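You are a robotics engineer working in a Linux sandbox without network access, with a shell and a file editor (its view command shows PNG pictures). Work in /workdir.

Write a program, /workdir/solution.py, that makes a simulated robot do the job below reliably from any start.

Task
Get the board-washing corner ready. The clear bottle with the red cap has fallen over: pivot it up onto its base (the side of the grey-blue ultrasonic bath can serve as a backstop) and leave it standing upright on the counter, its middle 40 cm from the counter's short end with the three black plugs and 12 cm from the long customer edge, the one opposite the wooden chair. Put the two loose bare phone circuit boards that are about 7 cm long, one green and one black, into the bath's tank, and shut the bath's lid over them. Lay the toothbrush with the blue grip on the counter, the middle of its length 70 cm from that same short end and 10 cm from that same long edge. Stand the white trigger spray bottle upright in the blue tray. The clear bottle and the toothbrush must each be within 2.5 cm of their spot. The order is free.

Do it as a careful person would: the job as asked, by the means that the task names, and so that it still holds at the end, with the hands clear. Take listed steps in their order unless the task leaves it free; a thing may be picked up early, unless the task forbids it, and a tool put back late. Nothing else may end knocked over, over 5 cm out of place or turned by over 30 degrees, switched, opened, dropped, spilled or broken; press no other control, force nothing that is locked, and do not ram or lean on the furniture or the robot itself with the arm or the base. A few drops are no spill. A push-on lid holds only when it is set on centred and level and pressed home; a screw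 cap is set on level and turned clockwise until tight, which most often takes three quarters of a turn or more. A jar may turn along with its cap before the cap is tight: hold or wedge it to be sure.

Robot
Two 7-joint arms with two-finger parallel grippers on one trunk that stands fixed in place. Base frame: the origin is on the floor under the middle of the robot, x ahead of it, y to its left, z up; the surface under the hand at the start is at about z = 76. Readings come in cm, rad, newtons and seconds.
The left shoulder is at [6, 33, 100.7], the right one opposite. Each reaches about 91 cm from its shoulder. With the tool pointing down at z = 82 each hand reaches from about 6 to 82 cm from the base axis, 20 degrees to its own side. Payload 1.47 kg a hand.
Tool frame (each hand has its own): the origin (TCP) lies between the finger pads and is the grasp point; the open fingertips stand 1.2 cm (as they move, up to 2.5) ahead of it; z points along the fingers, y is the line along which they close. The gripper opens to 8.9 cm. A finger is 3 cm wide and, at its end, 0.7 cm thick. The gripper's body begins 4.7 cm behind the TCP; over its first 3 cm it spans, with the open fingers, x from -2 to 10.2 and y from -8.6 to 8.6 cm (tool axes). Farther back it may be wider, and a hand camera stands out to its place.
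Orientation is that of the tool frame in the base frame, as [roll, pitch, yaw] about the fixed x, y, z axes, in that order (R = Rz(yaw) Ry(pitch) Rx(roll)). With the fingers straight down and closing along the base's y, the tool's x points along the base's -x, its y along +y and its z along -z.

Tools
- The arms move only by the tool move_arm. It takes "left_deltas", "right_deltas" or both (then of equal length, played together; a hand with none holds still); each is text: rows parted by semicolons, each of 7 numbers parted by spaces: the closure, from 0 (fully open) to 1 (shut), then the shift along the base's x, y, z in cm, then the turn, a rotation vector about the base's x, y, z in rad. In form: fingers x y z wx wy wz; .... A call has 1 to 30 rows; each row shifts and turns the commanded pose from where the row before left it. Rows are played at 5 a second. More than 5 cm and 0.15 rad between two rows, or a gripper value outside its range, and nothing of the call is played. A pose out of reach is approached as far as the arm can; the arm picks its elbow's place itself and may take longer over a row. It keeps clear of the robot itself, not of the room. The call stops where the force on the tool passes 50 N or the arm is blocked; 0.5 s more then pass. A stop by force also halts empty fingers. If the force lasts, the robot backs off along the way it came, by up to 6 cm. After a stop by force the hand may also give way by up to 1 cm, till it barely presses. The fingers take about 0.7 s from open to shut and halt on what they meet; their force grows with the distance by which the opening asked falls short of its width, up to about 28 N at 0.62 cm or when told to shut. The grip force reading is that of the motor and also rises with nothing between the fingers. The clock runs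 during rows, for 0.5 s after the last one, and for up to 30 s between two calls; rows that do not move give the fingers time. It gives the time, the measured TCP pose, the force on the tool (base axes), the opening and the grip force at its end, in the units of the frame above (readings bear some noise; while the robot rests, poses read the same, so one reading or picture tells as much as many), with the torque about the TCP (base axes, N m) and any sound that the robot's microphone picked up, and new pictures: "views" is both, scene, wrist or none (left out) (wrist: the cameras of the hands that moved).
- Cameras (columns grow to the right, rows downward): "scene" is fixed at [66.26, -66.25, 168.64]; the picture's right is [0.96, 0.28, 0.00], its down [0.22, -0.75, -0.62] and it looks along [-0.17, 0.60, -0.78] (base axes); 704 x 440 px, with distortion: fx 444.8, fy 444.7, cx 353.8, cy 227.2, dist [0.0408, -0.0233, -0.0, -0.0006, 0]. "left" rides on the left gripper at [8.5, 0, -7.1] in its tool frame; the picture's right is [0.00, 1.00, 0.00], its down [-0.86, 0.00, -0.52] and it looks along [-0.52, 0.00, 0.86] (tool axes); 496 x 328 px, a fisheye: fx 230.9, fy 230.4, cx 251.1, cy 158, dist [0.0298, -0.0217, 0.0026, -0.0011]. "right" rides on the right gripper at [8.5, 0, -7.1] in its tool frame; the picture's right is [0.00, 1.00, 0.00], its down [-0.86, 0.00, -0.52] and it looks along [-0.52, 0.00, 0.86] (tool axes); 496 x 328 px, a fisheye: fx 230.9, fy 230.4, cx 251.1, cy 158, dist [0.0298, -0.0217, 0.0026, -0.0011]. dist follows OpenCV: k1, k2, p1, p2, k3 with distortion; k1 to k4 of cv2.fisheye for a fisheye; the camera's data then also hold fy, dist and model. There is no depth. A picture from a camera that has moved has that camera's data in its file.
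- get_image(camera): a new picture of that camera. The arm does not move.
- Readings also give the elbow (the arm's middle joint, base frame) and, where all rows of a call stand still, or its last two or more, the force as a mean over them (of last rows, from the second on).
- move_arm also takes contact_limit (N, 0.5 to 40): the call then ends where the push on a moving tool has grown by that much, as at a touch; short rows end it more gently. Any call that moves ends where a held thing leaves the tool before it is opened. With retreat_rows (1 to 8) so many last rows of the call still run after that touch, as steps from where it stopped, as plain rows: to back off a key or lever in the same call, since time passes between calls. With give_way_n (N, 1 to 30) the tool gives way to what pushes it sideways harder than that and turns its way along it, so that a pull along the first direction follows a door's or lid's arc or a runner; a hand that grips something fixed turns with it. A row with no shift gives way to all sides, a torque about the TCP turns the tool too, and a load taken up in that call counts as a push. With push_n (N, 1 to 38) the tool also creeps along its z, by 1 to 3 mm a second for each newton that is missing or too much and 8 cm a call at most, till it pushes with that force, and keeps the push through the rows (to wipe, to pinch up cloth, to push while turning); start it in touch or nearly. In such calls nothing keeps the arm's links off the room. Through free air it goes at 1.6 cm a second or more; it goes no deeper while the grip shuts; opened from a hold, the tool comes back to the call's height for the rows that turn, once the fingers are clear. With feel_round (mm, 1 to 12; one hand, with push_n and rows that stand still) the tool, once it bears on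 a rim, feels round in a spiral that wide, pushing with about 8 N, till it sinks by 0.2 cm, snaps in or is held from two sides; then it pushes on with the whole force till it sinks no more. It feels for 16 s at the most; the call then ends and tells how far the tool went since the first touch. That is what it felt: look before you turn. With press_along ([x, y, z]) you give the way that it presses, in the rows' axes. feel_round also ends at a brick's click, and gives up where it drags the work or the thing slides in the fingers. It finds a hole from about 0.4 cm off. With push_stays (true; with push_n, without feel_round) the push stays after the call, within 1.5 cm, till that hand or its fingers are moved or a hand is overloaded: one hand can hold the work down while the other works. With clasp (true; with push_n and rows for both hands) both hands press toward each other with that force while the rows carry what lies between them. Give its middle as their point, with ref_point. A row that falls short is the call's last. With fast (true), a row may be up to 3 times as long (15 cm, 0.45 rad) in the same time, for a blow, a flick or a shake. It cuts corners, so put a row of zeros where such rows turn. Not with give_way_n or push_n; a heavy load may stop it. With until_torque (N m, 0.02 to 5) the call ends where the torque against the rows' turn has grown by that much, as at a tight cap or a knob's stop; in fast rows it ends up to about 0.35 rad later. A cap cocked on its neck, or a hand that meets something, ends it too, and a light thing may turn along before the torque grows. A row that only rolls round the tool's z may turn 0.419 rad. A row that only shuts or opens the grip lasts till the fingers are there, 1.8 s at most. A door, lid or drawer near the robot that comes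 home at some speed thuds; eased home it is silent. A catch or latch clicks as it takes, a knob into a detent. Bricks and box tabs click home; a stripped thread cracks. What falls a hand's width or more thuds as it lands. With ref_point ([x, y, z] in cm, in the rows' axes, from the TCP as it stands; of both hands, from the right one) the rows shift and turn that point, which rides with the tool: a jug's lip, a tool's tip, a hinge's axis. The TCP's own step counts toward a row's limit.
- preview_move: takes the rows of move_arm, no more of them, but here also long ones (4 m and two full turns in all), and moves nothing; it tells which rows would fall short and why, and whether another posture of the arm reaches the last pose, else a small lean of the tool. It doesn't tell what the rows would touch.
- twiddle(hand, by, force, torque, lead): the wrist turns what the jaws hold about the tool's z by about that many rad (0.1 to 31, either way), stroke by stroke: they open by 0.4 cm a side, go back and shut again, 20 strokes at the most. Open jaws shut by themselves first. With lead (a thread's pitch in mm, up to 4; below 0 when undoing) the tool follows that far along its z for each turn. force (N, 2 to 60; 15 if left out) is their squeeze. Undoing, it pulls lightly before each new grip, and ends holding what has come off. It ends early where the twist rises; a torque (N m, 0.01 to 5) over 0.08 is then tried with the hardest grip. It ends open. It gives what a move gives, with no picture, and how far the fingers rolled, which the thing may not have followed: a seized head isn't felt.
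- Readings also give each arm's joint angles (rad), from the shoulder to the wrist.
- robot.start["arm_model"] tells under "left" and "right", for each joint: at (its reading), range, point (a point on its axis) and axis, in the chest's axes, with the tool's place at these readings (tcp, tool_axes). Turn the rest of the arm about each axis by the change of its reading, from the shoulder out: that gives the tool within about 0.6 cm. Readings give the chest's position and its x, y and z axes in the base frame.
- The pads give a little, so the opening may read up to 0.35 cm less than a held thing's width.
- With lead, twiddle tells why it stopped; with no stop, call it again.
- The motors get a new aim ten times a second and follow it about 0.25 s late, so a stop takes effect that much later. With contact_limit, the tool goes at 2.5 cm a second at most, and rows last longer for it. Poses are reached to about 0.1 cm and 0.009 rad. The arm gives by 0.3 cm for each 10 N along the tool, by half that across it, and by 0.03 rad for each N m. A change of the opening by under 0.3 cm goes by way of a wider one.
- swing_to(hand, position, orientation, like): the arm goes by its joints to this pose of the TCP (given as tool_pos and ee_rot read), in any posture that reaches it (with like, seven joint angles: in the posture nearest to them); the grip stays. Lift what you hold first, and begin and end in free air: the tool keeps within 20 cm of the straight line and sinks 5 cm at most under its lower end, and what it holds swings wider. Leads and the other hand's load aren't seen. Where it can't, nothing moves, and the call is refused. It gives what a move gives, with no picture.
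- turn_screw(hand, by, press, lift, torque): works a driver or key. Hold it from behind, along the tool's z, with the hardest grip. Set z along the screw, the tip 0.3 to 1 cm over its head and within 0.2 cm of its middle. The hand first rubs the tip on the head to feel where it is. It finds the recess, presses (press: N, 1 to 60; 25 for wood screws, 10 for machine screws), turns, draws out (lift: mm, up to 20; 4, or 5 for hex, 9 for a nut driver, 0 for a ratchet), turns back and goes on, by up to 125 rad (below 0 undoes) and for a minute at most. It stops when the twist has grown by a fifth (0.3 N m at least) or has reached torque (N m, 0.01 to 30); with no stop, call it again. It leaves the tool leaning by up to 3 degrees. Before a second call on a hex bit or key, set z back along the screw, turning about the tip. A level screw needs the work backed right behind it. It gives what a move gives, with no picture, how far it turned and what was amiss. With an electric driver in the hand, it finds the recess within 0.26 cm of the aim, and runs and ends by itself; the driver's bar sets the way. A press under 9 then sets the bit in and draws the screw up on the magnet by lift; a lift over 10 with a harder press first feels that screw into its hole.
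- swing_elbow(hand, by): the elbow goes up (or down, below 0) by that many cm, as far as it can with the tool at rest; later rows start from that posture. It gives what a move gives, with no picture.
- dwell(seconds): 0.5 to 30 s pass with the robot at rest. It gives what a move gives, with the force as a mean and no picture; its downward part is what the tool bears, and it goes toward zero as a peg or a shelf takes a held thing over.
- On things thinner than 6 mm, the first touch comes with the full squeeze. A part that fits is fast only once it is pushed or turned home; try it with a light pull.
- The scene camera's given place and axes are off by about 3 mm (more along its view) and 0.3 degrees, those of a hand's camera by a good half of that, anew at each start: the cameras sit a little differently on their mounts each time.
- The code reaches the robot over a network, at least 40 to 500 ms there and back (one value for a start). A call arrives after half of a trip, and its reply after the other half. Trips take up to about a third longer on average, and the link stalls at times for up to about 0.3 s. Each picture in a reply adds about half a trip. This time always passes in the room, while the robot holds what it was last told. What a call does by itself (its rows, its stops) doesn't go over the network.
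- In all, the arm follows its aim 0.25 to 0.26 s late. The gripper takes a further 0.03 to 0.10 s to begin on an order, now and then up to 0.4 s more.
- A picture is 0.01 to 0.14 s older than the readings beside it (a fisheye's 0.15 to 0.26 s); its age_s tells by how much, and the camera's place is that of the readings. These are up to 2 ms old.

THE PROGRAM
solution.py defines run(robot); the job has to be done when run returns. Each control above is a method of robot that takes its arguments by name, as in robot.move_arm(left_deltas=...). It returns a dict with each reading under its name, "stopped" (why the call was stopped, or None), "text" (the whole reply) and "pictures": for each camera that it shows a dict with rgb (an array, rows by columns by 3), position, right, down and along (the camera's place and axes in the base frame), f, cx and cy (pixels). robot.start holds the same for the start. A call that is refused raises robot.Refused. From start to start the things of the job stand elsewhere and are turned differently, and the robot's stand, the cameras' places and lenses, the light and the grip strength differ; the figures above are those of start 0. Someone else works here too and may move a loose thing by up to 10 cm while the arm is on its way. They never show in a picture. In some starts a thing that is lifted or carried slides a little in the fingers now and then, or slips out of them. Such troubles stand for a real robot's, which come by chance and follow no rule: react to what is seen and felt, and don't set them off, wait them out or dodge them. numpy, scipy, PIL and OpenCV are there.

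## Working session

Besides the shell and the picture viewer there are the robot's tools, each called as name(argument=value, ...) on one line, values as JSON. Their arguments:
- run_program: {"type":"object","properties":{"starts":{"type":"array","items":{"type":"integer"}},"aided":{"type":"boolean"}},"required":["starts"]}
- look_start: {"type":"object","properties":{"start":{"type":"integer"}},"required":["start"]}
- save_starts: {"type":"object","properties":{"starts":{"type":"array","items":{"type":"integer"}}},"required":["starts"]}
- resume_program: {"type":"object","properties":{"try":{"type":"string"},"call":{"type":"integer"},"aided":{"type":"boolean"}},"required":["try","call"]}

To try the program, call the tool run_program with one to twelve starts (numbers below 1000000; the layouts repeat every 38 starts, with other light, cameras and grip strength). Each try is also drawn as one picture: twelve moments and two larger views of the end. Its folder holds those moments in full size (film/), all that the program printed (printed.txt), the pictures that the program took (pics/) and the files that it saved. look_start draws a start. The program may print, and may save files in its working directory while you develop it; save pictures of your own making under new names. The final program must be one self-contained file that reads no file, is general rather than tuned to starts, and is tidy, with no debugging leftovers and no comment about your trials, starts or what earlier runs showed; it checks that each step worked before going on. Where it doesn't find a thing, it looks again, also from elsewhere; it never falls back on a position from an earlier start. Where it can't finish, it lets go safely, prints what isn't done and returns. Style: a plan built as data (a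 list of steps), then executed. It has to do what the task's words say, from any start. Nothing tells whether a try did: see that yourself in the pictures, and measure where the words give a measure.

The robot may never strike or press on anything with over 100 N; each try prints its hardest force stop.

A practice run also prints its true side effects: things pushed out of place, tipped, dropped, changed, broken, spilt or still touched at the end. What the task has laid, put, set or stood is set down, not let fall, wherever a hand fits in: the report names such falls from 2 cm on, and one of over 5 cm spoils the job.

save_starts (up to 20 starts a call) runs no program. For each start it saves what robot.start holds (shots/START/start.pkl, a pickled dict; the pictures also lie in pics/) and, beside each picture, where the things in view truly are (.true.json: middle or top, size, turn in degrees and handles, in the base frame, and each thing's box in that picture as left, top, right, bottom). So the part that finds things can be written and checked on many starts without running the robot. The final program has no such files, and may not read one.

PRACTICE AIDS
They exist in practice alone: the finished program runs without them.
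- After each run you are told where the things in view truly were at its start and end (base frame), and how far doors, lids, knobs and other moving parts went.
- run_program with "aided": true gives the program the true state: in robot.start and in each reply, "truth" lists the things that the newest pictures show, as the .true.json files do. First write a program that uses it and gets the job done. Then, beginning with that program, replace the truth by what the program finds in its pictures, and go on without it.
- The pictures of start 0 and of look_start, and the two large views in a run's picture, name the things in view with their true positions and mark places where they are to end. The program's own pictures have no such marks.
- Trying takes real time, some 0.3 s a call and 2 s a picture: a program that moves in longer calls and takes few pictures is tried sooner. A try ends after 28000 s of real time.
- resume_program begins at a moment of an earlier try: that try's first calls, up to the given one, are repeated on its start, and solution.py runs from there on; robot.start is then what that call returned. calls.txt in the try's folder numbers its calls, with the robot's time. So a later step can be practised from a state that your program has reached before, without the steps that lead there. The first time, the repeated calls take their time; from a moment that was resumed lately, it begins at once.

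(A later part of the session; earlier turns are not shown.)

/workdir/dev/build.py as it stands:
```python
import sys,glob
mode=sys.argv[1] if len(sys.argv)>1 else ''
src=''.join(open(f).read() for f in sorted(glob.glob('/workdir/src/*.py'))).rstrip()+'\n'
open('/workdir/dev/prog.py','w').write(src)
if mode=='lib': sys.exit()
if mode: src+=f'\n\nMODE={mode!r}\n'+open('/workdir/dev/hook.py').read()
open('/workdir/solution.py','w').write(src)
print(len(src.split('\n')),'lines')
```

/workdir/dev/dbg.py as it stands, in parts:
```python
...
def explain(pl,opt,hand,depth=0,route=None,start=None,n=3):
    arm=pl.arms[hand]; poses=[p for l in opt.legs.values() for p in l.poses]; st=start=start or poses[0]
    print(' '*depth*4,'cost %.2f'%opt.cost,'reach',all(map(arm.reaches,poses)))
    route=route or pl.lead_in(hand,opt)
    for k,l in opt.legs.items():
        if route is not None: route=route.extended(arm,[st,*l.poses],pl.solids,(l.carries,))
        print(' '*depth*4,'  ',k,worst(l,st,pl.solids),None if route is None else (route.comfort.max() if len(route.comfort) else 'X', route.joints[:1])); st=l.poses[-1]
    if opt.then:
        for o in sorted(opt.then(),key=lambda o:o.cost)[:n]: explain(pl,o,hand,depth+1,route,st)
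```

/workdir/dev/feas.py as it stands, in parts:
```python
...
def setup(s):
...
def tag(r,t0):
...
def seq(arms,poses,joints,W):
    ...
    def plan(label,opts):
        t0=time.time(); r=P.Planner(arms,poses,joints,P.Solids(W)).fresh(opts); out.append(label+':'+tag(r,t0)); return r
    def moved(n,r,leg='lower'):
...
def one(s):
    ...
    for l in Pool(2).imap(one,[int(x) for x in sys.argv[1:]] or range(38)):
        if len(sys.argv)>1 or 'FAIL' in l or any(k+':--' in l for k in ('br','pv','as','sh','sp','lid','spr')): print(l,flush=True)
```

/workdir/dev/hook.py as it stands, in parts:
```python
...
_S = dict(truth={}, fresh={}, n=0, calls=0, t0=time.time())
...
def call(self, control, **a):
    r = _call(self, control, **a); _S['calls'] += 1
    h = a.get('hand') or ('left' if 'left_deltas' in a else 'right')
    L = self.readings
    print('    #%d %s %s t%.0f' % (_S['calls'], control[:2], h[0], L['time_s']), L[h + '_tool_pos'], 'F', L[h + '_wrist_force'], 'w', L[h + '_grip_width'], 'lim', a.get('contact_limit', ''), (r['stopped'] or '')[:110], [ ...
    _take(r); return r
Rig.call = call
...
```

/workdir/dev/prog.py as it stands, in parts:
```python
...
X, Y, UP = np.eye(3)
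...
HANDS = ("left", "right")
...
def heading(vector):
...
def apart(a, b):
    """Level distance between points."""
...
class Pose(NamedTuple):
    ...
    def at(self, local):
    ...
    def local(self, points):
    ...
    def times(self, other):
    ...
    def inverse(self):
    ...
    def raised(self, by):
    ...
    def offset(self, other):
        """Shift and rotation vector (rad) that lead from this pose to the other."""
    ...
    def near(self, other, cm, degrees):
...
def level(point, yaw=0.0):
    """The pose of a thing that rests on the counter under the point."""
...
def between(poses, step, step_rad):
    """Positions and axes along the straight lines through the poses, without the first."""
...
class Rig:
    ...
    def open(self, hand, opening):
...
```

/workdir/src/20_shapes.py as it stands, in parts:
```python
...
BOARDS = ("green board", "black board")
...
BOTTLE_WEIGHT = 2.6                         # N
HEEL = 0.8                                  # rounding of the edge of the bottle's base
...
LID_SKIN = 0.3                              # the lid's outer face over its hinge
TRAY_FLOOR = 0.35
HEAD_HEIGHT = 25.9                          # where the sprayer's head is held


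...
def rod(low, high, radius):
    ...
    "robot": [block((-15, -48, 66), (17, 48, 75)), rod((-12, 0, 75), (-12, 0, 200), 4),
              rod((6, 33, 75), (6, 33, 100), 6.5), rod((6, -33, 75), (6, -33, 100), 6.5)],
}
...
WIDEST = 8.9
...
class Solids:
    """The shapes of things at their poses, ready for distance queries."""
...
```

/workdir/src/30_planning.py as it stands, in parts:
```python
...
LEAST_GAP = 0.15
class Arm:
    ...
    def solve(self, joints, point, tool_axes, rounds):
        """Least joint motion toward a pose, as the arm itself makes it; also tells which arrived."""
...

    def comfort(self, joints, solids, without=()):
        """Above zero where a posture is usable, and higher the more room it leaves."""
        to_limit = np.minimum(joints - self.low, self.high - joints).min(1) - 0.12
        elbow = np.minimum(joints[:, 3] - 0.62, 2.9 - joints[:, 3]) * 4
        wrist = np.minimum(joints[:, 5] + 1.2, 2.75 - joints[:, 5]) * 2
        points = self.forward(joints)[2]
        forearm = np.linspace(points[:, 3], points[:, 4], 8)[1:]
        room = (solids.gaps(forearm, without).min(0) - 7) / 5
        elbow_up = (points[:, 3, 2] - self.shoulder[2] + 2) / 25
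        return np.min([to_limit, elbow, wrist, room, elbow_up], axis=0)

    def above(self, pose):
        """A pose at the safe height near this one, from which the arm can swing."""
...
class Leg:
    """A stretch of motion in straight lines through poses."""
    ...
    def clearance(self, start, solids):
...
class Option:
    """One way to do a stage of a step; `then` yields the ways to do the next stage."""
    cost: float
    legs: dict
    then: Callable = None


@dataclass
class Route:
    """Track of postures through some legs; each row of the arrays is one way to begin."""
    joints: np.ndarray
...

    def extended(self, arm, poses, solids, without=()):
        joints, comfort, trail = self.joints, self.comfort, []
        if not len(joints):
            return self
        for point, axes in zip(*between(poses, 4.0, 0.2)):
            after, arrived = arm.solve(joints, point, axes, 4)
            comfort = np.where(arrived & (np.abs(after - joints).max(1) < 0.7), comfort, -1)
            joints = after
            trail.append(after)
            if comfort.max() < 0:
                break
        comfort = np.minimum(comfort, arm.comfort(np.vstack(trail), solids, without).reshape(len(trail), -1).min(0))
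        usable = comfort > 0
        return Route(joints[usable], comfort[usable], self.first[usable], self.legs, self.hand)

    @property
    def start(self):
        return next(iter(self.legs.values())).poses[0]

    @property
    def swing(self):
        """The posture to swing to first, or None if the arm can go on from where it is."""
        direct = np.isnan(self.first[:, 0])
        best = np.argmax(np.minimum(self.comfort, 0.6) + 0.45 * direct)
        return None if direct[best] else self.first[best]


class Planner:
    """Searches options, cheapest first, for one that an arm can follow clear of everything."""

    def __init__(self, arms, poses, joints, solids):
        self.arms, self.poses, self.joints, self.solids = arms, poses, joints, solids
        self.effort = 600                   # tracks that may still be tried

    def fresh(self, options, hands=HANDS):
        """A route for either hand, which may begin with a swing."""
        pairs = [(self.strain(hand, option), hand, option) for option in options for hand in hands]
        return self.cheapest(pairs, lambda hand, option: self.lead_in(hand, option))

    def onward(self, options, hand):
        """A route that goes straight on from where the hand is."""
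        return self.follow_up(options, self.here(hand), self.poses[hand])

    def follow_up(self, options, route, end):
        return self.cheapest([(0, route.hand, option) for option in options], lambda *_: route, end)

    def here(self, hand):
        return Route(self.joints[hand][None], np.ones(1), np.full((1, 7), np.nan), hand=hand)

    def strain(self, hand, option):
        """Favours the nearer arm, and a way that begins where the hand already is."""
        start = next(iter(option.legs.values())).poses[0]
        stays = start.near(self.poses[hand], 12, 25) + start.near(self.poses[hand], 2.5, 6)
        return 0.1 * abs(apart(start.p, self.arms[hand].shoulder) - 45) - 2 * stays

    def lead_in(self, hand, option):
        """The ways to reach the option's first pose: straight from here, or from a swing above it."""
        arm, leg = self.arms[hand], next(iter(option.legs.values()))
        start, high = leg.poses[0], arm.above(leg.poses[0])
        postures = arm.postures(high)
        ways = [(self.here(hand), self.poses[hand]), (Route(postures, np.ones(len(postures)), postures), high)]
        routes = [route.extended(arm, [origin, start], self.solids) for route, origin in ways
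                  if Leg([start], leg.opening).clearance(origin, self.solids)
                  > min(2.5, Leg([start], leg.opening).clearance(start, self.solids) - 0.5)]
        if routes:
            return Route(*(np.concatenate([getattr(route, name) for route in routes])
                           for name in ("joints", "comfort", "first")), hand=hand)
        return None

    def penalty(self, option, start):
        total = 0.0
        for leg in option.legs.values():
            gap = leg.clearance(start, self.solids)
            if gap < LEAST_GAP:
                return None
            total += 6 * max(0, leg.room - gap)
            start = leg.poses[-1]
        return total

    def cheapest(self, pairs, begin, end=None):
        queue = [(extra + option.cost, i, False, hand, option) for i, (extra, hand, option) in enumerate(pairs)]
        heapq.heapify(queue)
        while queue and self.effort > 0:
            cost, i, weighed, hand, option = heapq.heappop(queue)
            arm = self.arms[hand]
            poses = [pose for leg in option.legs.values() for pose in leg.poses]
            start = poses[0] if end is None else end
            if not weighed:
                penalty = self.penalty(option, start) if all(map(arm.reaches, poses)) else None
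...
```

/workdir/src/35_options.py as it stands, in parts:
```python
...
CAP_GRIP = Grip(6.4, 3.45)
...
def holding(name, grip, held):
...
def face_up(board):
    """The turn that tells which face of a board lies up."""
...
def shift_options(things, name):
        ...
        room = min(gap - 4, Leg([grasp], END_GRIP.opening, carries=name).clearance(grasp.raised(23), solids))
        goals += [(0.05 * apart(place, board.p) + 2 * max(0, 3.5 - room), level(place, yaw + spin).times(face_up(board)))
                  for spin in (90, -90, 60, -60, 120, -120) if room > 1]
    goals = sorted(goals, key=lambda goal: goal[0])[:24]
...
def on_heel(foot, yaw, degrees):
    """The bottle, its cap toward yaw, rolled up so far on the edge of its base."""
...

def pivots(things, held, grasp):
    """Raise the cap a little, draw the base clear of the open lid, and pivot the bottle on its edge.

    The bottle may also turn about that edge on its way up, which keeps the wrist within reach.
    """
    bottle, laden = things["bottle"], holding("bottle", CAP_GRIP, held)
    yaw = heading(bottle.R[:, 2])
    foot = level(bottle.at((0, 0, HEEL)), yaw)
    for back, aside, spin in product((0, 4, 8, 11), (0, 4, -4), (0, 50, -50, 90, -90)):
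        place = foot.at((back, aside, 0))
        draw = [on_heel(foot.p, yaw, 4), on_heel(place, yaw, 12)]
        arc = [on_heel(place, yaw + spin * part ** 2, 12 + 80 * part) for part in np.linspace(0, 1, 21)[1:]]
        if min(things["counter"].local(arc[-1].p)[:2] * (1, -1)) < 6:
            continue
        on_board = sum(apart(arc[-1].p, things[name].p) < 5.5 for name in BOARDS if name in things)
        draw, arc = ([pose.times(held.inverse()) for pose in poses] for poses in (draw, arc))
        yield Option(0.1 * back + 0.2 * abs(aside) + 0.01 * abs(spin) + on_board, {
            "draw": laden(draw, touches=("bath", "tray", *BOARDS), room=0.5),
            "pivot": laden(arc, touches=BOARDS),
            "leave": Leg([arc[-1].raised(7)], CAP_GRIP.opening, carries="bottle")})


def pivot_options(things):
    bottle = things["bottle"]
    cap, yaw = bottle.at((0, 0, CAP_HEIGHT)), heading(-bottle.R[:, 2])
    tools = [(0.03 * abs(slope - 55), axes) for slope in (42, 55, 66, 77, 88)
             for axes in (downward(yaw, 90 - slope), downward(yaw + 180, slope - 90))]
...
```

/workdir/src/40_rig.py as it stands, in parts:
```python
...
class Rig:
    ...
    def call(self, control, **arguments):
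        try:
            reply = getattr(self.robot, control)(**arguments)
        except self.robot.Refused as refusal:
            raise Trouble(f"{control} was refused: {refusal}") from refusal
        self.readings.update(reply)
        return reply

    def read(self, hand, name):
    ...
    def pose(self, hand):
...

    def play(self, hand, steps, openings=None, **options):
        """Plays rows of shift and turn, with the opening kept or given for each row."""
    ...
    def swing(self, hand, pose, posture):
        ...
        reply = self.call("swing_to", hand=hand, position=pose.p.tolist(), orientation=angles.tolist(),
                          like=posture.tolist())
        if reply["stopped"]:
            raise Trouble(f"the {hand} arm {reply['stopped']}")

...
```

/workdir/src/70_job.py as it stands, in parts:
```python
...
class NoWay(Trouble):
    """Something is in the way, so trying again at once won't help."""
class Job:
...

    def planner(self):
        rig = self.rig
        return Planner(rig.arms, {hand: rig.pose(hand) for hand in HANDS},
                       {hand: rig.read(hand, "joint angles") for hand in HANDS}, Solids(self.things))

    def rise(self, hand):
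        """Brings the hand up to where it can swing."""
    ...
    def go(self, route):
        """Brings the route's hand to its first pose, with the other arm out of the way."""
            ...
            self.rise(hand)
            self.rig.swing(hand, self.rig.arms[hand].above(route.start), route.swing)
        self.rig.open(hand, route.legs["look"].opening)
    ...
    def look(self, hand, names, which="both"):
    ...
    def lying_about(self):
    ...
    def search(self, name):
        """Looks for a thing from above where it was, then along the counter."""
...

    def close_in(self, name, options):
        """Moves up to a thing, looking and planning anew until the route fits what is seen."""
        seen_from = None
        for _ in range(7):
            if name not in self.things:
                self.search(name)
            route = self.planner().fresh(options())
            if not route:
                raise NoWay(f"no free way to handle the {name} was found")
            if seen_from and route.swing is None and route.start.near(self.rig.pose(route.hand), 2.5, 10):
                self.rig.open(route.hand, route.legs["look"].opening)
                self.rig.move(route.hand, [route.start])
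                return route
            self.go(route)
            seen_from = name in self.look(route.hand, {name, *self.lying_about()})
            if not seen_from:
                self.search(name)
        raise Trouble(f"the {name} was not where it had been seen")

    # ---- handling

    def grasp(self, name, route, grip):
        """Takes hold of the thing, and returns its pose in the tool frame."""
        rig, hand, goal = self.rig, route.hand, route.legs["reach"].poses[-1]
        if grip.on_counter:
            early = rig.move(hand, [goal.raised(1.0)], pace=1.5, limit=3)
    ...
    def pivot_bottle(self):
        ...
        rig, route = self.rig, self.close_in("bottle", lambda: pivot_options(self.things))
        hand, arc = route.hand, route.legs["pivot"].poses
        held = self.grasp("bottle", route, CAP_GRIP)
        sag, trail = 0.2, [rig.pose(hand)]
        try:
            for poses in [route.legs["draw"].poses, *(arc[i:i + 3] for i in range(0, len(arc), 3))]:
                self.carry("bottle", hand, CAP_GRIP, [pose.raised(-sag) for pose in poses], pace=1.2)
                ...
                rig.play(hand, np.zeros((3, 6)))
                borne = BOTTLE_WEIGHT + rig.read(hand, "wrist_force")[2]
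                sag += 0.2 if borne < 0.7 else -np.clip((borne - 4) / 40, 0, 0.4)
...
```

View /workdir/runs/008_start0/film.png

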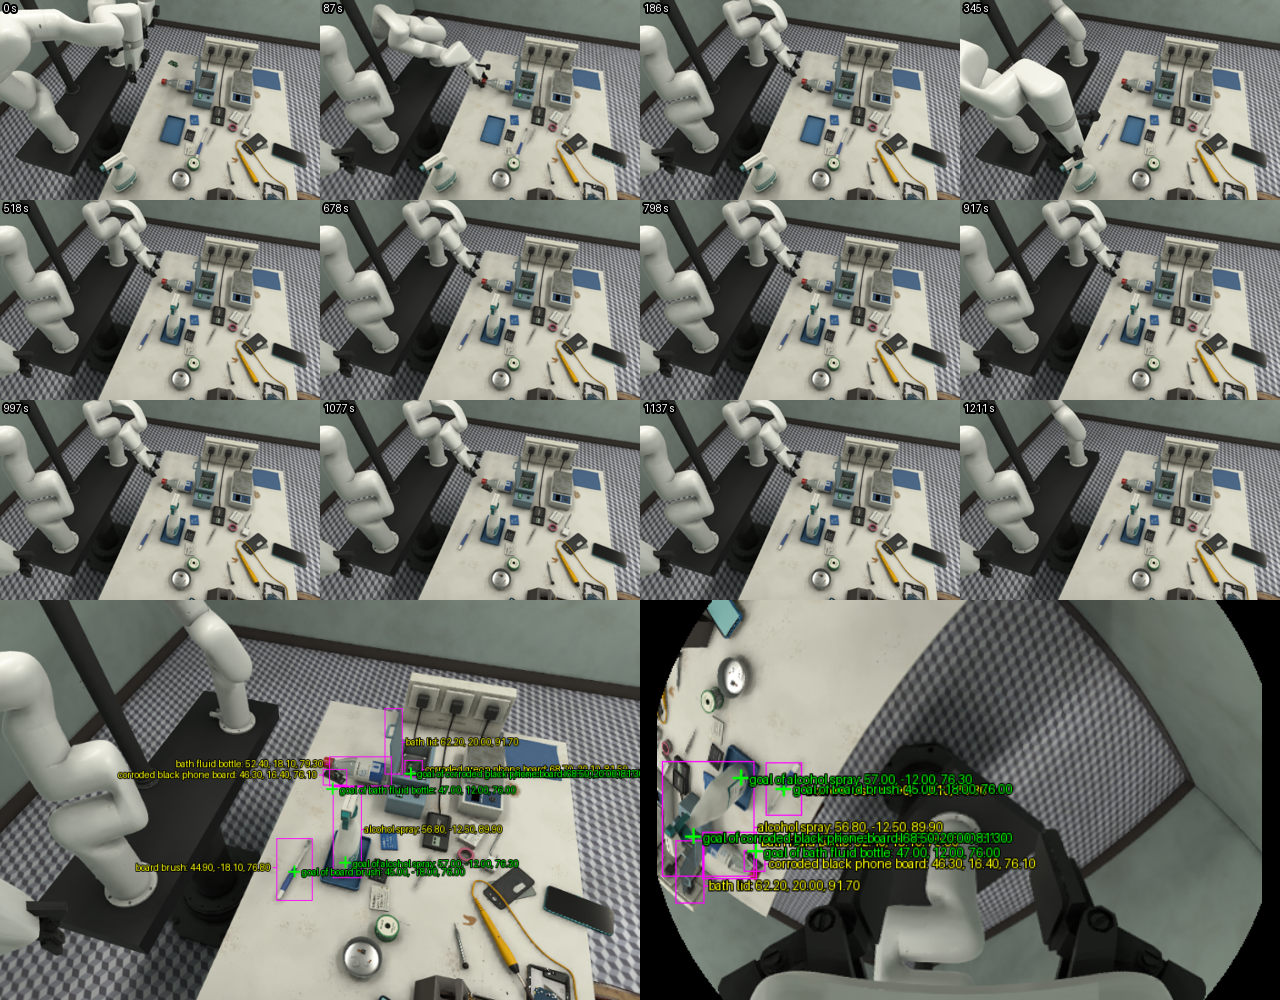

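```bash
cd /workdir && sed -n '50,82p' runs/008_start0/printed.txt | cut -c1-260; sed -n 37,41p runs/008_start0/calls.txt | cut -c1-300
```

```text
    #37 mo l t98 [34.93, 14.64, 86.74] F [0.0, 0.4, 0.0] w 3.44 lim   
    #38 mo l t99 [34.94, 14.64, 86.75] F [-0.6, -0.3, 0.0] w 3.44 lim   
    #39 mo l t100 [35.09, 15.07, 87.31] F [0.4, -0.4, -1.6] w 3.44 lim   
    #40 mo l t105 [42.71, 18.16, 79.36] F [0.7, -0.6, -2.8] w 3.44 lim   
    #41 mo l t106 [42.69, 18.15, 79.36] F [0.5, -0.2, 0.1] w 6.41 lim   
    #42 mo l t108 [42.71, 18.08, 84.26] F [-0.9, 0.2, 0.9] w 6.41 lim   
pivot the bottle up onto its base: the left arm fell short of its pose
== pivot the bottle up onto its base (real 223 s)
    #43 mo l t121 [42.78, 18.11, 114.17] F [-0.1, 0.0, -0.4] w 6.41 lim 10  
    #44 sw l t125 [42.76, 18.21, 114.01] F [0.3, -0.5, 0.9] w 6.41 lim   
    #45 mo l t128 [42.86, 18.45, 88.27] F [-0.2, -0.4, -0.1] w 6.41 lim   
    #46 mo l t129 [42.88, 18.41, 88.3] F [-0.3, -0.3, 0.9] w 6.41 lim   
      [look 8]
      moved black board [57.5 20.  76. ] -> [47.  16.6 76. ]
    #47 mo l t130 [43.01, 18.13, 88.79] F [0.5, 0.2, 0.4] w 6.41 lim   
    #48 mo l t134 [43.09, 18.03, 79.54] F [-0.8, -0.3, 0.1] w 6.41 lim 3  
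    #49 mo l t137 [43.08, 18.0, 79.55] F [1.5, -1.1, -0.3] w 3.41 lim   
    #50 mo l t141 [33.2, 14.32, 83.21] F [-0.3, 0.2, -0.7] w 3.41 lim   
    #51 mo l t143 [33.21, 14.33, 83.21] F [-0.5, 0.2, 0.5] w 3.41 lim   
    #52 mo l t145 [35.01, 14.67, 86.87] F [1.0, 0.8, -1.7] w 3.41 lim   
    #53 mo l t146 [35.0, 14.66, 86.87] F [1.1, 0.0, -0.9] w 3.41 lim   
    #54 mo l t147 [36.09, 15.22, 87.92] F [0.5, 0.7, -1.7] w 3.41 lim   
    #55 mo l t152 [42.97, 18.04, 79.56] F [0.3, 0.1, -2.3] w 3.41 lim   
    #56 mo l t154 [43.01, 18.0, 79.61] F [-0.7, 0.5, 0.3] w 6.38 lim   
    #57 mo l t155 [42.92, 18.02, 84.55] F [0.1, -0.2, 0.7] w 6.38 lim   
pivot the bottle up onto its base: the left arm fell short of its pose
== pivot the bottle up onto its base (real 321 s)
    #58 mo l t168 [43.01, 18.12, 113.91] F [-0.2, -0.5, 0.0] w 6.38 lim 10  
    #59 sw l t173 [42.97, 18.22, 114.0] F [0.0, 0.6, 0.9] w 6.38 lim   
    #60 mo l t176 [43.04, 18.23, 88.68] F [0.9, -0.5, 0.1] w 6.38 lim   
    #61 mo l t177 [43.05, 18.21, 88.7] F [-0.7, -0.8, -0.8] w 6.38 lim   
      [look 9]
      moved black board [47.  16.6 76. ] -> [46.3 16.4 76. ]
37 97.5 s move_arm
38 98.7 s move_arm
39 99.8 s move_arm
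40 104.7 s move_arm
41 105.9 s move_arm
```

```bash
cd /workdir && cat > solution.py <<'E'
import sys; sys.path.insert(0,'/workdir/dev')
import numpy as np
def run(robot):
    s=robot.start
    print(list(s.keys())); print(s['left_joint angles'],s['left_ee_rot'],s['left_elbow'])
    rows='; '.join(['0.75 0.9 0.05 1.1 0 0.07 0']*6)
    print(robot.preview_move(left_deltas=rows)['text'])
    r=robot.move_arm(left_deltas=rows); print(r['text'][:900])
E
python3 - <<'E'
import pickle
for n in (6,8):
    L=pickle.load(open(f'/workdir/runs/008_start0/look{n:02d}.pkl','rb'))['readings']; print(L['left_tool_pos'],L['left_ee_rot'],L['left_joint angles'])
E
```

```text
[69.28, 20.11, 101.15] [-3.14, -0.002, 0.005] [-0.131, 0.744, 0.648, 0.96, -0.424, 1.55, 0.389]
[42.88, 18.41, 88.3] [-3.136, -0.609, -0.004] [-0.7, -1.101, 1.403, 2.758, 1.515, 0.627, -0.473]
```

resume_program(try="008_start0", call=38, aided=true)

```text
start 0: the program ran to its end; ended at 100 s after 2 calls; force stops 0; side effects: wash water/cap is still touched; picture: runs/009_start0/film.png
truly, at the start (base frame, cm): bath fluid bottle middle [52.3, 18.2, 79.4], turned 92.0 degrees; customer side top [47.5, -28.0, 76.0], turned 90.0 degrees; corroded green phone board middle [44.3, 39.2, 76.1], turned -21.0 degrees; ultrasonic tank top [68.5, 20.0, 81.3], turned 90.0 degrees; bath lid middle [62.2, 20.0, 91.7], turned to 100.0 degrees (shut 0.0, open 100.0); board brush middle [72.5, -15.0, 76.8], turned 82.0 degrees; alcohol spray middle [43.5, -43.8, 89.5], turned 55.0 degrees; blue parts tray top [57.0, -12.0, 76.3], turned 90.0 degrees; lid middle [43.1, 18.2, 78.9], turned 92.0 degrees; blue parts tray middle [57.0, -12.0, 76.8], turned 90.0 degrees; alcohol spray trigger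 middle [41.4, -46.8, 98.5], turned to -0.0 degrees (shut 0.0, open 20.0); black phone battery middle [66.0, -12.5, 76.3], turned 86.0 degrees; blue phone battery middle [66.5, -2.5, 76.3], turned 104.0 degrees; bath start key middle [71.1, 9.3, 83.1], slid to -0.0 (shut 0.0, open 0.2)
truly, at the end (base frame, cm): bath fluid bottle middle [43.6, 14.4, 82.8], turned 77.0 degrees; customer side top [47.5, -28.0, 76.0], turned 90.0 degrees; corroded green phone board middle [68.7, 20.1, 81.5], turned -90.0 degrees; ultrasonic tank top [68.5, 20.0, 81.3], turned 90.0 degrees; corroded black phone board middle [47.1, 16.6, 76.1], turned -16.0 degrees; bath lid middle [62.2, 20.0, 91.7], turned to 100.0 degrees (shut 0.0, open 100.0); board brush middle [72.5, -15.0, 76.8], turned 82.0 degrees; alcohol spray middle [43.5, -43.8, 89.5], turned 55.0 degrees; blue parts tray top [57.0, -12.0, 76.3], turned 90.0 degrees; lid middle [35.3, 14.7, 86.5], turned 77.0 degrees; alcohol spray trigger middle [41.4, -46.8, 98.5], turned to -0.0 degrees (shut 0.0, open 20.0); ultrasonic bath middle [68.5, 17.3, 80.9], turned 90.0 degrees; blue parts tray middle [57.0, -12.0, 76.8], turned 90.0 degrees; bath start key middle [71.1, 9.3, 83.1], slid to -0.0 (shut 0.0, open 0.2); blue phone battery middle [66.5, -2.5, 76.3], turned 104.0 degrees; ultrasonic bath cord middle [67.4, 38.7, 78.0]
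truly, parts that move: bath lid turns from 0 (shut) to 100 (open) degrees: 100 at the start, 100 to 100 on the way, 100 at the end; alcohol spray trigger turns from 0 (shut) to 20 (open) degrees: -0 at the start, -0 to -0 on the way, -0 at the end; bath start key slides from 0 (shut) to 2 (open) mm: -0 at the start, -0 to -0 on the way, -0 at the end; warmer key slides from 0 (shut) to 2 (open) mm: -0 at the start, -0 to -0 on the way, -0 at the end
['stopped', 'text', 'time_s', 'left_tool_pos', 'left_ee_rot', 'left_wrist_force', 'left_mean force', 'left_torque', 'left_grip_width', 'left_grip_force', 'left_joint angles', 'left_elbow', 'right_tool_pos', 'right_ee_rot', 'right_wrist_force', 'right_mean force', 'right_torque', 'right_grip_width', 'right_grip_force', 'right_joint angles', 'right_elbow', "left joints allow a turn about the tool's z of", 'chest position', 'chest axes', 'truth', 'pictures', 'arm_model']
[-2.251, -0.113, 2.869, 2.197, 3.077, -0.724, -2.508] [3.14, -0.134, -0.033] [12.35, 27.19, 129.06]
left hand would fall short: row 1, 2, 3, 4, 5, 6 (row 1: joint 3, 5 at its end (1 is at the shoulder); short by 1.0 cm and 0.052 rad; another posture of the arm reaches the last pose)
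time_s: 99.7
left_tool_pos: [35.17, 14.67, 87.06]
left_ee_rot: [-3.14, -0.115, -0.035]
left_wrist_force: [0.1, -0.5, -1.2]
left_torque: [0.03, 0.0, 0.0]
left_grip_width: 3.45
left_grip_force: 26.0
left_joint angles: [-2.36, -0.124, 2.967, 2.173, 3.079, -0.752, -2.522]
left_elbow: [12.89, 27.49, 129.01]
left hand out of reach, approached as far as the arm can: row 1 (row 1: joint 3, 5 at its end (1 is at the shoulder); short by 1.0 cm and 0.052 rad)
right_tool_pos: [26.02, -60.02, 118.03]
right_ee_rot: [-3.14, -0.002, -0.871]
right_wrist_force: [0.0, -0.3, -0.7]
right_torque: [0.02, 0.02, 0.0]
right_grip_width: 8.91
right_grip_force: 0.1
right_joint angles: [-0.883, -0.401, -0.035, 1.815, -0.012, 1.726, -0.047]
right_elbow: [1.68, -28.35, 129.53]
left joints allow a turn about the tool's z of: [0.524, -5.411]
chest position: [0.01, -0.01, 100.71]
chest axes: [[1.0, 0.0, 0.0], [0.0, 1.0, 0
```

```bash
cd /workdir && export OMP_NUM_THREADS=1 OPENBLAS_NUM_THREADS=1; python3 dev/build.py lib; python3 - <<'E'
import sys; sys.path.insert(0,'/workdir/dev')
from dbg import *
arms,poses,joints,W=setup(0); a=arms['left']
D=pickle.load(open('runs/008_start0/look07.pkl','rb')); L=D['readings']; W={k:P.Pose(*v) for k,v in D['things'].items()}
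poses={h:P.Pose(np.array(L[h+'_tool_pos']),Rotation.from_euler('xyz',L[h+'_ee_rot']).as_matrix()) for h in P.HANDS}; joints={h:np.array(L[h+'_joint angles']) for h in P.HANDS}
pl=P.Planner(arms,poses,joints,P.Solids(W)); r=pl.fresh(P.pivot_options(W)); print(r.hand,r.swing,joints['left'])
for step in ((4,.2),(1,.05)):
  Q=joints['left'][None]; st=poses['left']
  for k,l in r.legs.items():
    for i,p in enumerate(l.poses):
        for pt,ax in zip(*P.between([st,p],*step)): Q,ok=a.solve(Q,pt,ax,4)
        st=p
        if i<3 or i%6==0: print(k,i,p.p,Q[0],ok)
E
```

```text
left None [-0.7  -1.1   1.41  2.76  1.53  0.62 -0.47]
look 0 [42.81 18.2  88.31] [-0.7  -1.1   1.41  2.76  1.52  0.63 -0.47] [ True]
reach 0 [42.81 18.2  79.31] [-0.89 -1.11  1.79  2.7   2.    0.54 -0.71] [ True]
draw 0 [43.11 18.2  80.96] [-0.93 -0.99  1.66  2.68  1.67  0.58 -0.6 ] [ True]
draw 1 [32.98 14.2  83.46] [-0.38 -1.03  1.37  2.84  1.24  0.77 -0.07] [ True]
pivot 0 [33.54 14.27 84.67] [-0.45 -1.01  1.29  2.79  1.14  0.86 -0.09] [ True]
pivot 1 [34.19 14.45 85.83] [-0.52 -0.97  1.23  2.73  1.05  0.94 -0.12] [ True]
pivot 2 [34.92 14.74 86.96] [-0.59 -0.92  1.19  2.67  0.96  1.02 -0.15] [ True]
pivot 6 [38.76 16.45 90.9 ] [-0.95 -0.64  1.26  2.33  0.63  1.27 -0.27] [ True]
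pivot 12 [46.67 17.06 94.7 ] [-1.84 -0.66  2.    1.61  0.3   1.75 -0.59] [ True]
pivot 18 [50.85 10.79 95.4 ] [-1.85 -0.95  2.2   1.22 -0.09  1.85 -1.04] [ True]
leave 0 [ 50.32   9.4  102.2 ] [-1.75 -0.88  2.16  1.21 -0.24  1.88 -1.17] [ True]
look 0 [42.81 18.2  88.31] [-0.7  -1.1   1.41  2.76  1.52  0.63 -0.47] [ True]
reach 0 [42.81 18.2  79.31] [-0.89 -1.14  1.79  2.7   2.    0.56 -0.7 ] [ True]
draw 0 [43.11 18.2  80.96] [-0.92 -1.04  1.65  2.68  1.69  0.63 -0.59] [ True]
draw 1 [32.98 14.2  83.46] [-0.4  -1.1   1.38  2.84  1.28  0.84 -0.1 ] [ True]
pivot 0 [33.54 14.27 84.67] [-0.47 -1.07  1.3   2.79  1.18  0.92 -0.12] [ True]
pivot 1 [34.19 14.45 85.83] [-0.55 -1.03  1.25  2.73  1.09  1.   -0.15] [ True]
pivot 2 [34.92 14.74 86.96] [-0.62 -0.98  1.21  2.66  1.01  1.07 -0.19] [ True]
pivot 6 [38.76 16.45 90.9 ] [-0.99 -0.7   1.27  2.32  0.68  1.31 -0.31] [ True]
pivot 12 [46.67 17.06 94.7 ] [-1.8  -0.72  1.92  1.6   0.36  1.77 -0.64] [ True]
pivot 18 [50.85 10.79 95.4 ] [-1.82 -0.98  2.12  1.23 -0.04  1.85 -1.08] [ True]
leave 0 [ 50.32   9.4  102.2 ] [-1.72 -0.92  2.08  1.22 -0.18  1.87 -1.21] [ True]
```

```bash
cd /workdir && python3 - <<'E'
p='src/35_options.py'; s=open(p).read()
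a=s.index("def pivots("); b=s.index("def pivot_options")
s=s[:a]+'''def pivots(things, held, grasp):
    """Pivot the bottle on the edge of its base, which slides clear of the open lid meanwhile.

    The bottle may also turn about that edge on its way up, to keep the wrist within reach.
    """
    bottle, laden = things["bottle"], holding("bottle", CAP_GRIP, held)
    yaw = heading(bottle.R[:, 2])
    foot = level(bottle.at((0, 0, HEEL)), yaw)
    for back, aside, spin in product((0, 4, 8, 11), (0, 4, -4), (0, 45, -45, 75, -75, 100, -100)):
        arc = [on_heel(foot.at(np.array([back, aside, 0]) * min(1, degrees / 65) ** 0.7),
                       yaw + spin * (degrees / 92) ** 2, degrees) for degrees in np.linspace(0, 92, 22)[1:]]
        if min(things["counter"].local(arc[-1].p)[:2] * (1, -1)) < 6:
            continue
        on_board = sum(apart(arc[-1].p, things[name].p) < 5.5 for name in BOARDS if name in things)
        poses = [pose.times(held.inverse()) for pose in arc]
        yield Option(0.1 * back + 0.2 * abs(aside) + 0.01 * abs(spin) + on_board, {
            "raise": laden(poses[:3], touches=("bath", "tray", *BOARDS), room=0.5),
            "pivot": laden(poses[3:], touches=BOARDS),
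            "leave": Leg([poses[-1].raised(7)], CAP_GRIP.opening, carries="bottle")})


'''+s[b:]
s=s.replace("(0.03 * abs(slope - 55), axes) for slope in (42, 55, 66, 77, 88)","(0.03 * abs(slope - 66), axes) for slope in (44, 55, 66, 77, 88)")
open(p,'w').write(s)

p='src/30_planning.py'; s=open(p).read()
s=s.replace("np.minimum(joints[:, 3] - 0.62, 2.9 - joints[:, 3]) * 4","np.minimum(joints[:, 3] - 0.62, 2.68 - joints[:, 3]) * 4")
s=s.replace("np.minimum(joints[:, 5] + 1.2, 2.75 - joints[:, 5]) * 2","np.minimum(joints[:, 5] - 0.35, 2.75 - joints[:, 5]) * 2")
s=s.replace("self.high - joints).min(1) - 0.12","self.high - joints).min(1) - 0.2")
s=s.replace('''    then: Callable = None
''','''    then: Callable = None

    @property
    def poses(self):
        return [pose for leg in self.legs.values() for pose in leg.poses]
''')
s=s.replace('''    @property
    def start(self):
        return next(iter(self.legs.values())).poses[0]
''','''    @property
    def poses(self):
        return [pose for leg in self.legs.values() for pose in leg.poses]
''')
s=s.replace("best = np.argmax(np.minimum(self.comfort, 0.6) + 0.45 * direct)","twisted = np.abs(np.nan_to_num(self.first[:, 2]))\n        best = np.argmax(np.minimum(self.comfort, 0.6) + 0.45 * direct - 0.1 * twisted)")
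a=s.index("class Planner:")
s=s[:a]+'''class Planner:
    """Searches options, cheapest first, for one that an arm can follow clear of everything."""

    def __init__(self, arms, poses, joints, solids, approve=lambda route: True):
        self.arms, self.poses, self.joints, self.solids, self.approve = arms, poses, joints, solids, approve
        self.effort = 600                   # tracks that may still be tried

    def fresh(self, options, avoid=()):
        """A route for either hand, which may begin with a swing; `avoid` holds hands with first poses."""
        entries = [(self.strain(hand, option.poses[0]), hand, option) for option in options for hand in HANDS
                   if not any(hand == other and option.poses[0].near(pose, 2.5, 10) for other, pose in avoid)]
        return self.cheapest(entries, self.lead_in)

    def onward(self, options, hand):
        """A route that goes straight on from where the hand is."""
        return self.follow_up(options, self.here(hand), self.poses[hand])

    def follow_up(self, options, route, end):
        return self.cheapest([(0, route.hand, option) for option in options], lambda *_: route, end)

    def here(self, hand):
        return Route(self.joints[hand][None], np.ones(1), np.full((1, 7), np.nan), hand=hand)

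    def strain(self, hand, start):
        """Favours the nearer arm, and a way that begins where the hand already is."""
        return 0.1 * abs(apart(start.p, self.arms[hand].shoulder) - 45) - 1.5 * start.near(self.poses[hand], 12, 25)

    def lead_in(self, hand, option):
        """The ways to reach the option's first pose: straight from here, or from a swing above it."""
        arm, leg = self.arms[hand], option.legs["look"]
        start, high = leg.poses[0], arm.above(leg.poses[0])
        postures = arm.postures(high)
        ways = [(self.here(hand), self.poses[hand]), (Route(postures, np.ones(len(postures)), postures), high)]
        needed = min(2.5, leg.clearance(start, self.solids) - 0.5)
        routes = [route.extended(arm, [origin, start], self.solids) for route, origin in ways
                  if leg.clearance(origin, self.solids) > needed]
        if routes:
            return Route(*(np.concatenate([getattr(route, name) for route in routes])
                           for name in ("joints", "comfort", "first")), hand=hand)
        return None

    def penalty(self, option, start):
        """The cost of passing close to things, or None if the option would touch one."""
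        total = 0.0
        for leg in option.legs.values():
            gap = leg.clearance(start, self.solids)
            if gap < LEAST_GAP:
                return None
            total += 6 * max(0, leg.room - gap)
            start = leg.poses[-1]
        return total

    def cheapest(self, entries, begin, end=None):
        queue = [(extra + option.cost, i, False, hand, option) for i, (extra, hand, option) in enumerate(entries)]
        heapq.heapify(queue)
        while queue and self.effort > 0:
            cost, i, weighed, hand, option = heapq.heappop(queue)
            arm, poses = self.arms[hand], option.poses
            start = poses[0] if end is None else end
            if not weighed:
                penalty = self.penalty(option, start) if all(map(arm.reaches, poses)) else None
                if penalty is not None:
                    heapq.heappush(queue, (cost + penalty, i, True, hand, option))
                continue
            self.effort -= 1
            route = begin(hand, option)
            carried = tuple(leg.carries for leg in option.legs.values())
            route = route and route.extended(arm, [start, *poses], self.solids, carried)
            if not route or not len(route.joints):
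                continue
            route.legs = {**route.legs, **option.legs}
            if option.then:
                route = self.follow_up(option.then(), route, poses[-1])
            elif not self.approve(route):
                route, self.effort = None, self.effort - 60
            if route:
                return route
        return None


'''
open(p,'w').write(s)

p='src/40_rig.py'; s=open(p).read()
a=s.index("    def play("); b=s.index("        guard = ")
s=s[:a]+'''    def rows(self, hand, steps, openings):
        rows = np.column_stack([np.clip(1 - np.array(openings) / WIDEST, 0, 1), steps])
        return {f"{hand}_deltas": "; ".join(" ".join(f"{value:.4f}" for value in row) for row in rows)}

    def play(self, hand, steps, openings=None, **options):
        """Plays rows of shift and turn, with the opening kept or given for each row."""
        openings = openings or [self.opening[hand]] * len(steps)
        self.opening[hand] = openings[-1]
        reply = self.call("move_arm", **self.rows(hand, steps, openings), **options)
        self.readings.update(reply)
        return reply

    def can_follow(self, route):
        poses = [self.pose(route.hand), *route.poses]
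        steps = [np.concatenate(a.offset(b)) for a, b in zip(poses, poses[1:])]
        reply = self.call("preview_move", **self.rows(route.hand, steps, [self.opening[route.hand]] * len(steps)))
        return "would fall short" not in reply["text"]

    def move(self, hand, poses, pace=3.0, limit=None):
        """Follows straight lines through the poses; with a force limit, tells whether a touch ended it."""
        start = self.pose(hand)
        points, axes = between([start, *poses], pace, min(0.12, 0.07 * pace))
        before = np.concatenate([[start.R], axes[:-1]])
        spins = Rotation.from_matrix(axes @ before.transpose(0, 2, 1)).as_rotvec()
        steps = np.vstack([np.hstack([np.diff(points, axis=0, prepend=[start.p]), spins]), np.zeros(6)])
'''+s[b:]
s=s.replace('''            reply = getattr(self.robot, control)(**arguments)
''','''            return getattr(self.robot, control)(**arguments)
''').replace('''from refusal
        self.readings.update(reply)
        return reply
''','''from refusal
''').replace('''like=posture.tolist())
''','''like=posture.tolist())
        self.readings.update(reply)
''')
open(p,'w').write(s)

p='src/70_job.py'; s=open(p).read()
s=s.replace('''    def planner(self):''','''    def planner(self, **checks):''').replace("Solids(self.things))\n\n    def rise","Solids(self.things), **checks)\n\n    def rise")
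s=s.replace("route.start","route.poses[0]")
a=s.index("    def close_in("); b=s.index("    # ---- handling")
s=s[:a]+'''    def close_in(self, name, options):
        """Moves up to a thing, and returns a route planned on what is seen from there."""
        rig, dead_ends = self.rig, []
        for _ in range(6):
            if name not in self.things:
                self.search(name)
            route = self.planner().fresh(options(), dead_ends)
            if not route:
                raise NoWay(f"no free way to handle the {name} was found")
            self.go(route)
            hand = route.hand
            if name not in self.look(hand, {name, *self.lying_about()}):
                dead_ends.append((hand, rig.pose(hand)))
                self.search(name)
                continue
            nearby = [option for option in options() if option.poses[0].near(rig.pose(hand), 2.5, 10)]
            route = self.planner(approve=rig.can_follow).onward(nearby, hand)
            if route:
                rig.open(hand, route.legs["look"].opening)
                rig.move(hand, [route.poses[0]])
                return route
            dead_ends.append((hand, rig.pose(hand)))
        raise NoWay(f"the hand could not be brought up to the {name}")

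'''+s[b:]
s=s.replace('''hand, arc = route.hand, route.legs["pivot"].poses
        held''','''hand, arc = route.hand, route.legs["raise"].poses + route.legs["pivot"].poses
        held''').replace('''for poses in [route.legs["draw"].poses, *(arc[i:i + 3] for i in range(0, len(arc), 3))]:''','''for poses in (arc[i:i + 3] for i in range(0, len(arc), 3)):''')
s=s.replace('''borne = BOTTLE_WEIGHT + rig.read(hand, "wrist_force")[2]''','''borne = BOTTLE_WEIGHT + rig.read(hand, "mean force")[2]''')
open(p,'w').write(s)

p='dev/hook.py'; s=open(p).read()
s=s.replace('''    L = self.readings
''','''    L = {**self.readings, **r}
    if control == 'preview_move':
        print('    #%d preview' % _S['calls'], r['text'][:200]); return r
''').replace("'F', L[h + '_wrist_force'],","'F', r.get(h + '_mean force', L[h + '_wrist_force']), 'q', np.round(L[h + '_joint angles'], 1),")
s=s.replace("(r['stopped'] or '')[:110], [l[:80] for l in r['text'].split('\\n') if 'sound' in l.lower() or 'heard' in l.lower()] or '')","'TOUCH' if 'as was asked' in (r['stopped'] or '') else r['stopped'] or '', [l[:160] for l in r['text'].split('\\n') if not l.startswith(('left_', 'right_', 'time', 'chest', 'stopped in', 'truth', '{', '[', 'left joints', 'right joints', 'picture'))] or '')")
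open(p,'w').write(s)
E
export OMP_NUM_THREADS=1 OPENBLAS_NUM_THREADS=1; python3 dev/build.py truth; timeout 570 python3 dev/feas.py; python3 dev/feas.py 0 3 8 10 11 12 26 32 | cut -c1-250
```

```text
1200 lines
3 [25. 57.] br:R00 c0.1(0) g:L00 c0.3(0) b:--(0) pv:R23 c0.3(0) as:L00 c0.6(0) b:--(1) sh:R00 c0.7(0) b:--(1) b:--(1) sh:R00 c0.8(0) b:--(1) BOARDFAIL sp:L00 c0.5(0) lid:L29 c0.1(0) spr:R00 c0.8(0)
11 [30. 62.] br:R00 c0.4(0) g:--(0) b:--(0) pv:--(2) g:--(0) sh:--(0) b:--(0) sh:L15 c0.1(0) b:L07 c0.0(0) g:--(0) sh:--(0) BOARDFAIL sp:L20 c0.2(6) lid:L29 c0.2(0) spr:R00 c0.8(0)
14 [35. 52.] br:R00 c0.5(0) g:--(0) b:L00 c0.7(0) pv:L13 c0.2(0) as:L00 c0.8(0) g:--(0) sh:--(0) g:--(0) sh:--(0) BOARDFAIL sp:L00 c0.9(0) lid:L21 c0.4(0)
35 [40. 47.] br:--(1) g:--(0) b:L00 c0.3(0) pv:L13 c0.2(0) as:L00 c1.0(0) g:--(0) sh:L15 c0.8(0) g:L00 c0.5(0) sp:L00 c1.0(0) lid:L29 c0.3(0) spr:R00 c0.7(0)
0 [35. 52.] br:R00 c0.5(0) g:L00 c0.4(0) pv:L23 c0.0(0) sp:L00 c0.9(0) lid:L21 c0.4(0) spr:R00 c0.8(0)
3 [25. 57.] br:R00 c0.1(0) g:L00 c0.3(0) b:--(0) pv:R23 c0.3(0) as:L00 c0.6(0) b:--(1) sh:R00 c0.7(0) b:--(1) b:--(1) sh:R00 c0.8(0) b:--(1) BOARDFAIL sp:L00 c0.5(0) lid:L29 c0.1(0) spr:R00 c0.8(0)
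8 [30. 52.] br:R00 c0.4(0) g:--(1) b:L00 c0.4(0) pv:R23 c0.7(0) as:L00 c0.8(0) g:--(1) sh:R00 c0.7(0) g:L07 c0.0(0) sp:L00 c0.7(0) lid:L29 c0.2(0) spr:R00 c0.3(0)
10 [45. 57.] br:R30 c0.1(0) g:--(0) b:L00 c0.4(0) pv:L23 c0.3(0) as:L00 c1.0(0) g:--(0) sh:L29 c0.4(0) g:L00 c0.2(0) sp:L00 c1.0(0) lid:L29 c0.3(0)
11 [30. 62.] br:R00 c0.4(0) g:--(0) b:--(0) pv:--(2) g:--(0) sh:--(0) b:--(0) sh:L15 c0.1(0) b:L07 c0.0(0) g:--(0) sh:--(0) BOARDFAIL sp:L20 c0.2(5) lid:L29 c0.2(0) spr:R00 c0.8(0)
12 [40. 57.] br:R29 c0.4(1) g:L00 c0.3(0) b:--(0) pv:L13 c0.1(0) as:L00 c0.9(0) b:--(0) sh:L15 c0.2(0) b:L00 c0.6(0) sp:L00 c0.9(0) lid:L29 c0.0(0) spr:R00 c0.7(0)
26 [30. 52.] br:R00 c0.4(0) g:L07 c0.0(0) b:--(0) pv:R23 c0.7(0) as:L00 c0.6(0) b:L00 c0.4(0) sp:R00 c1.0(0) lid:L29 c0.2(0) spr:R00 c0.6(0)
32 [68.52970773  4.90737726] br:R15 c0.0(1) g:R00 c0.8(0) b:R00 c0.7(1) pv:R23 c0.1(0) sp:R00 c0.8(0) lid:R29 c0.9(0) spr:R00 c0.8(0)
```

```bash
cd /workdir && python3 - <<'E'
p='src/30_planning.py'; s=open(p).read()
s=s.replace('''    def comfort(self, joints, solids, without=()):
        """Above zero where a posture is usable, and higher the more room it leaves."""
        to_limit = np.minimum(joints - self.low, self.high - joints).min(1) - 0.2
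        elbow = np.minimum(joints[:, 3] - 0.62, 2.68 - joints[:, 3]) * 4
        wrist = np.minimum(joints[:, 5] - 0.35, 2.75 - joints[:, 5]) * 2
''','''    def comfort(self, joints, solids, without, cramped):
        """Above zero where a posture is usable, and higher the more room it leaves."""
        margin, most_folded, least_bent = (0.1, 2.92, -1.0) if cramped else (0.2, 2.68, 0.35)
        to_limit = np.minimum(joints - self.low, self.high - joints).min(1) - margin
        elbow = np.minimum(joints[:, 3] - 0.62, most_folded - joints[:, 3]) * 4
        wrist = np.minimum(joints[:, 5] - least_bent, 2.75 - joints[:, 5]) * 2
''')
s=s.replace("def extended(self, arm, poses, solids, without=()):","def extended(self, arm, poses, rate):")
s=s.replace("arm.comfort(np.vstack(trail), solids, without).reshape","rate(np.vstack(trail)).reshape")
s=s.replace('''        self.effort = 600                   # tracks that may still be tried
''','''        self.effort = 0                     # tracks that may still be tried
        self.cramped = False                # whether postures near the joints' ends will do
''')
s=s.replace("        return self.cheapest(entries, self.lead_in)\n","        return self.search(lambda: self.cheapest(entries, self.lead_in))\n")
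s=s.replace("        return self.follow_up(options, self.here(hand), self.poses[hand])\n",'''        options = list(options)
        return self.search(lambda: self.follow_up(options, self.here(hand), self.poses[hand]))

    def search(self, plan):
        for cramped in (False, True):
            self.cramped, self.effort = cramped, 600
            if route := plan():
                return route
        return None

    def track(self, route, poses, carried=()):
        arm = self.arms[route.hand]
        return route.extended(arm, poses, lambda joints: arm.comfort(joints, self.solids, carried, self.cramped))
''')
s=s.replace('''        ways = [(self.here(hand), self.poses[hand]), (Route(postures, np.ones(len(postures)), postures), high)]
''','''        swung = Route(postures, np.ones(len(postures)), postures, hand=hand)
        ways = [(self.here(hand), self.poses[hand]), (swung, high)]
''')
s=s.replace('''        routes = [route.extended(arm, [origin, start], self.solids) for route, origin in ways
                  if leg.clearance(origin, self.solids) > needed]''','''        routes = [self.track(route, [origin, start]) for route, origin in ways
                  if leg.clearance(origin, self.solids) > needed]''')
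s=s.replace("route = route and route.extended(arm, [start, *poses], self.solids, carried)","route = route and self.track(route, [start, *poses], carried)")
open(p,'w').write(s)
p='src/20_shapes.py'; s=open(p).read()
s=s.replace('''TRAY_FLOOR = 0.35
''','''TRAY_FLOOR = 0.35
SHOULDERS = np.array([[6, 33, 100.7], [6, -33, 100.7]])
''').replace("rod((6, 33, 75), (6, 33, 100), 6.5), rod((6, -33, 75), (6, -33, 100), 6.5)]","*(rod(shoulder - 25 * UP, shoulder, 6.5) for shoulder in SHOULDERS)]")
open(p,'w').write(s)
p='src/35_options.py'; s=open(p).read()
s=s.replace('''        goals += [(0.05 * apart(place, board.p) + 2 * max(0, 3.5 - room), level(place, yaw + spin).times(face_up(board)))
                  for spin in (90, -90, 60, -60, 120, -120) if room > 1]''','''        cost = 0.05 * apart(place, board.p) + 2 * max(0, 3.5 - room) + max(0, 38 - apart(SHOULDERS, place).min())
        goals += [(cost, level(place, yaw + spin).times(face_up(board)))
                  for spin in (90, -90, 60, -60, 120, -120) if room > 1]''')
open(p,'w').write(s)
p='dev/feas.py'; s=open(p).read()
s=s.replace("r=P.Planner(arms,poses,joints,P.Solids(W)).fresh(opts); out.append(label+':'+tag(r,t0))","pl=P.Planner(arms,poses,joints,P.Solids(W)); r=pl.fresh(opts); out.append(label+':'+tag(r,t0)+('!' if r and pl.cramped else ''))").replace("'FAIL' in l or","'FAIL' in l or '!' in l or")
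open(p,'w').write(s)
p='dev/dbg.py'; s=open(p).read()
s=s.replace("route.extended(arm,[st,*l.poses],pl.solids,(l.carries,))","pl.track(route,[st,*l.poses],(l.carries,))")
open(p,'w').write(s)
E
export OMP_NUM_THREADS=1 OPENBLAS_NUM_THREADS=1; python3 dev/build.py truth; timeout 570 python3 dev/feas.py
```

```text
1217 lines
3 [25. 57.] br:R00 c0.1(0) g:L00 c0.3(0) b:--(0) pv:R23 c0.3(0) as:L00 c0.6(0) b:L00 c0.3(1)! sp:L00 c0.5(0) lid:L29 c0.1(0) spr:R00 c0.8(0)
8 [30. 52.] br:R00 c0.4(0) g:L00 c0.3(1)! b:L00 c0.4(0) pv:R23 c0.7(0) sp:L00 c0.7(0) lid:L29 c0.2(0) spr:R00 c0.3(0)
11 [30. 62.] br:R00 c0.4(0) g:--(0) b:L00 c0.3(0)! pv:L13 c0.2(2)! as:L00 c0.3(0) g:--(0) sh:L14 c0.1(0) g:L00 c0.6(0) sp:L00 c0.5(0) lid:L29 c0.2(0) spr:R00 c0.8(0)
14 [35. 52.] br:R00 c0.5(0) g:--(0) b:L00 c0.7(0) pv:L13 c0.2(0) as:L00 c0.8(0) g:--(0) sh:L42 c0.3(0)! g:L00 c0.4(0) sp:L00 c0.9(0) lid:L21 c0.4(0)
29 [40. 52.] br:R15 c0.4(0) g:--(0) b:L00 c0.6(0) pv:L23 c0.2(0) as:L00 c1.0(0) g:L00 c0.1(2)! sp:L00 c1.0(0) lid:L29 c0.2(0)
35 [40. 47.] br:R16 c0.2(1)! g:--(0) b:L00 c0.3(0) pv:L13 c0.2(0) as:L00 c1.0(0) g:--(0) sh:L15 c0.8(0) g:L00 c0.5(0) sp:L00 c1.0(0) lid:L29 c0.3(0) spr:R00 c0.7(0)
```

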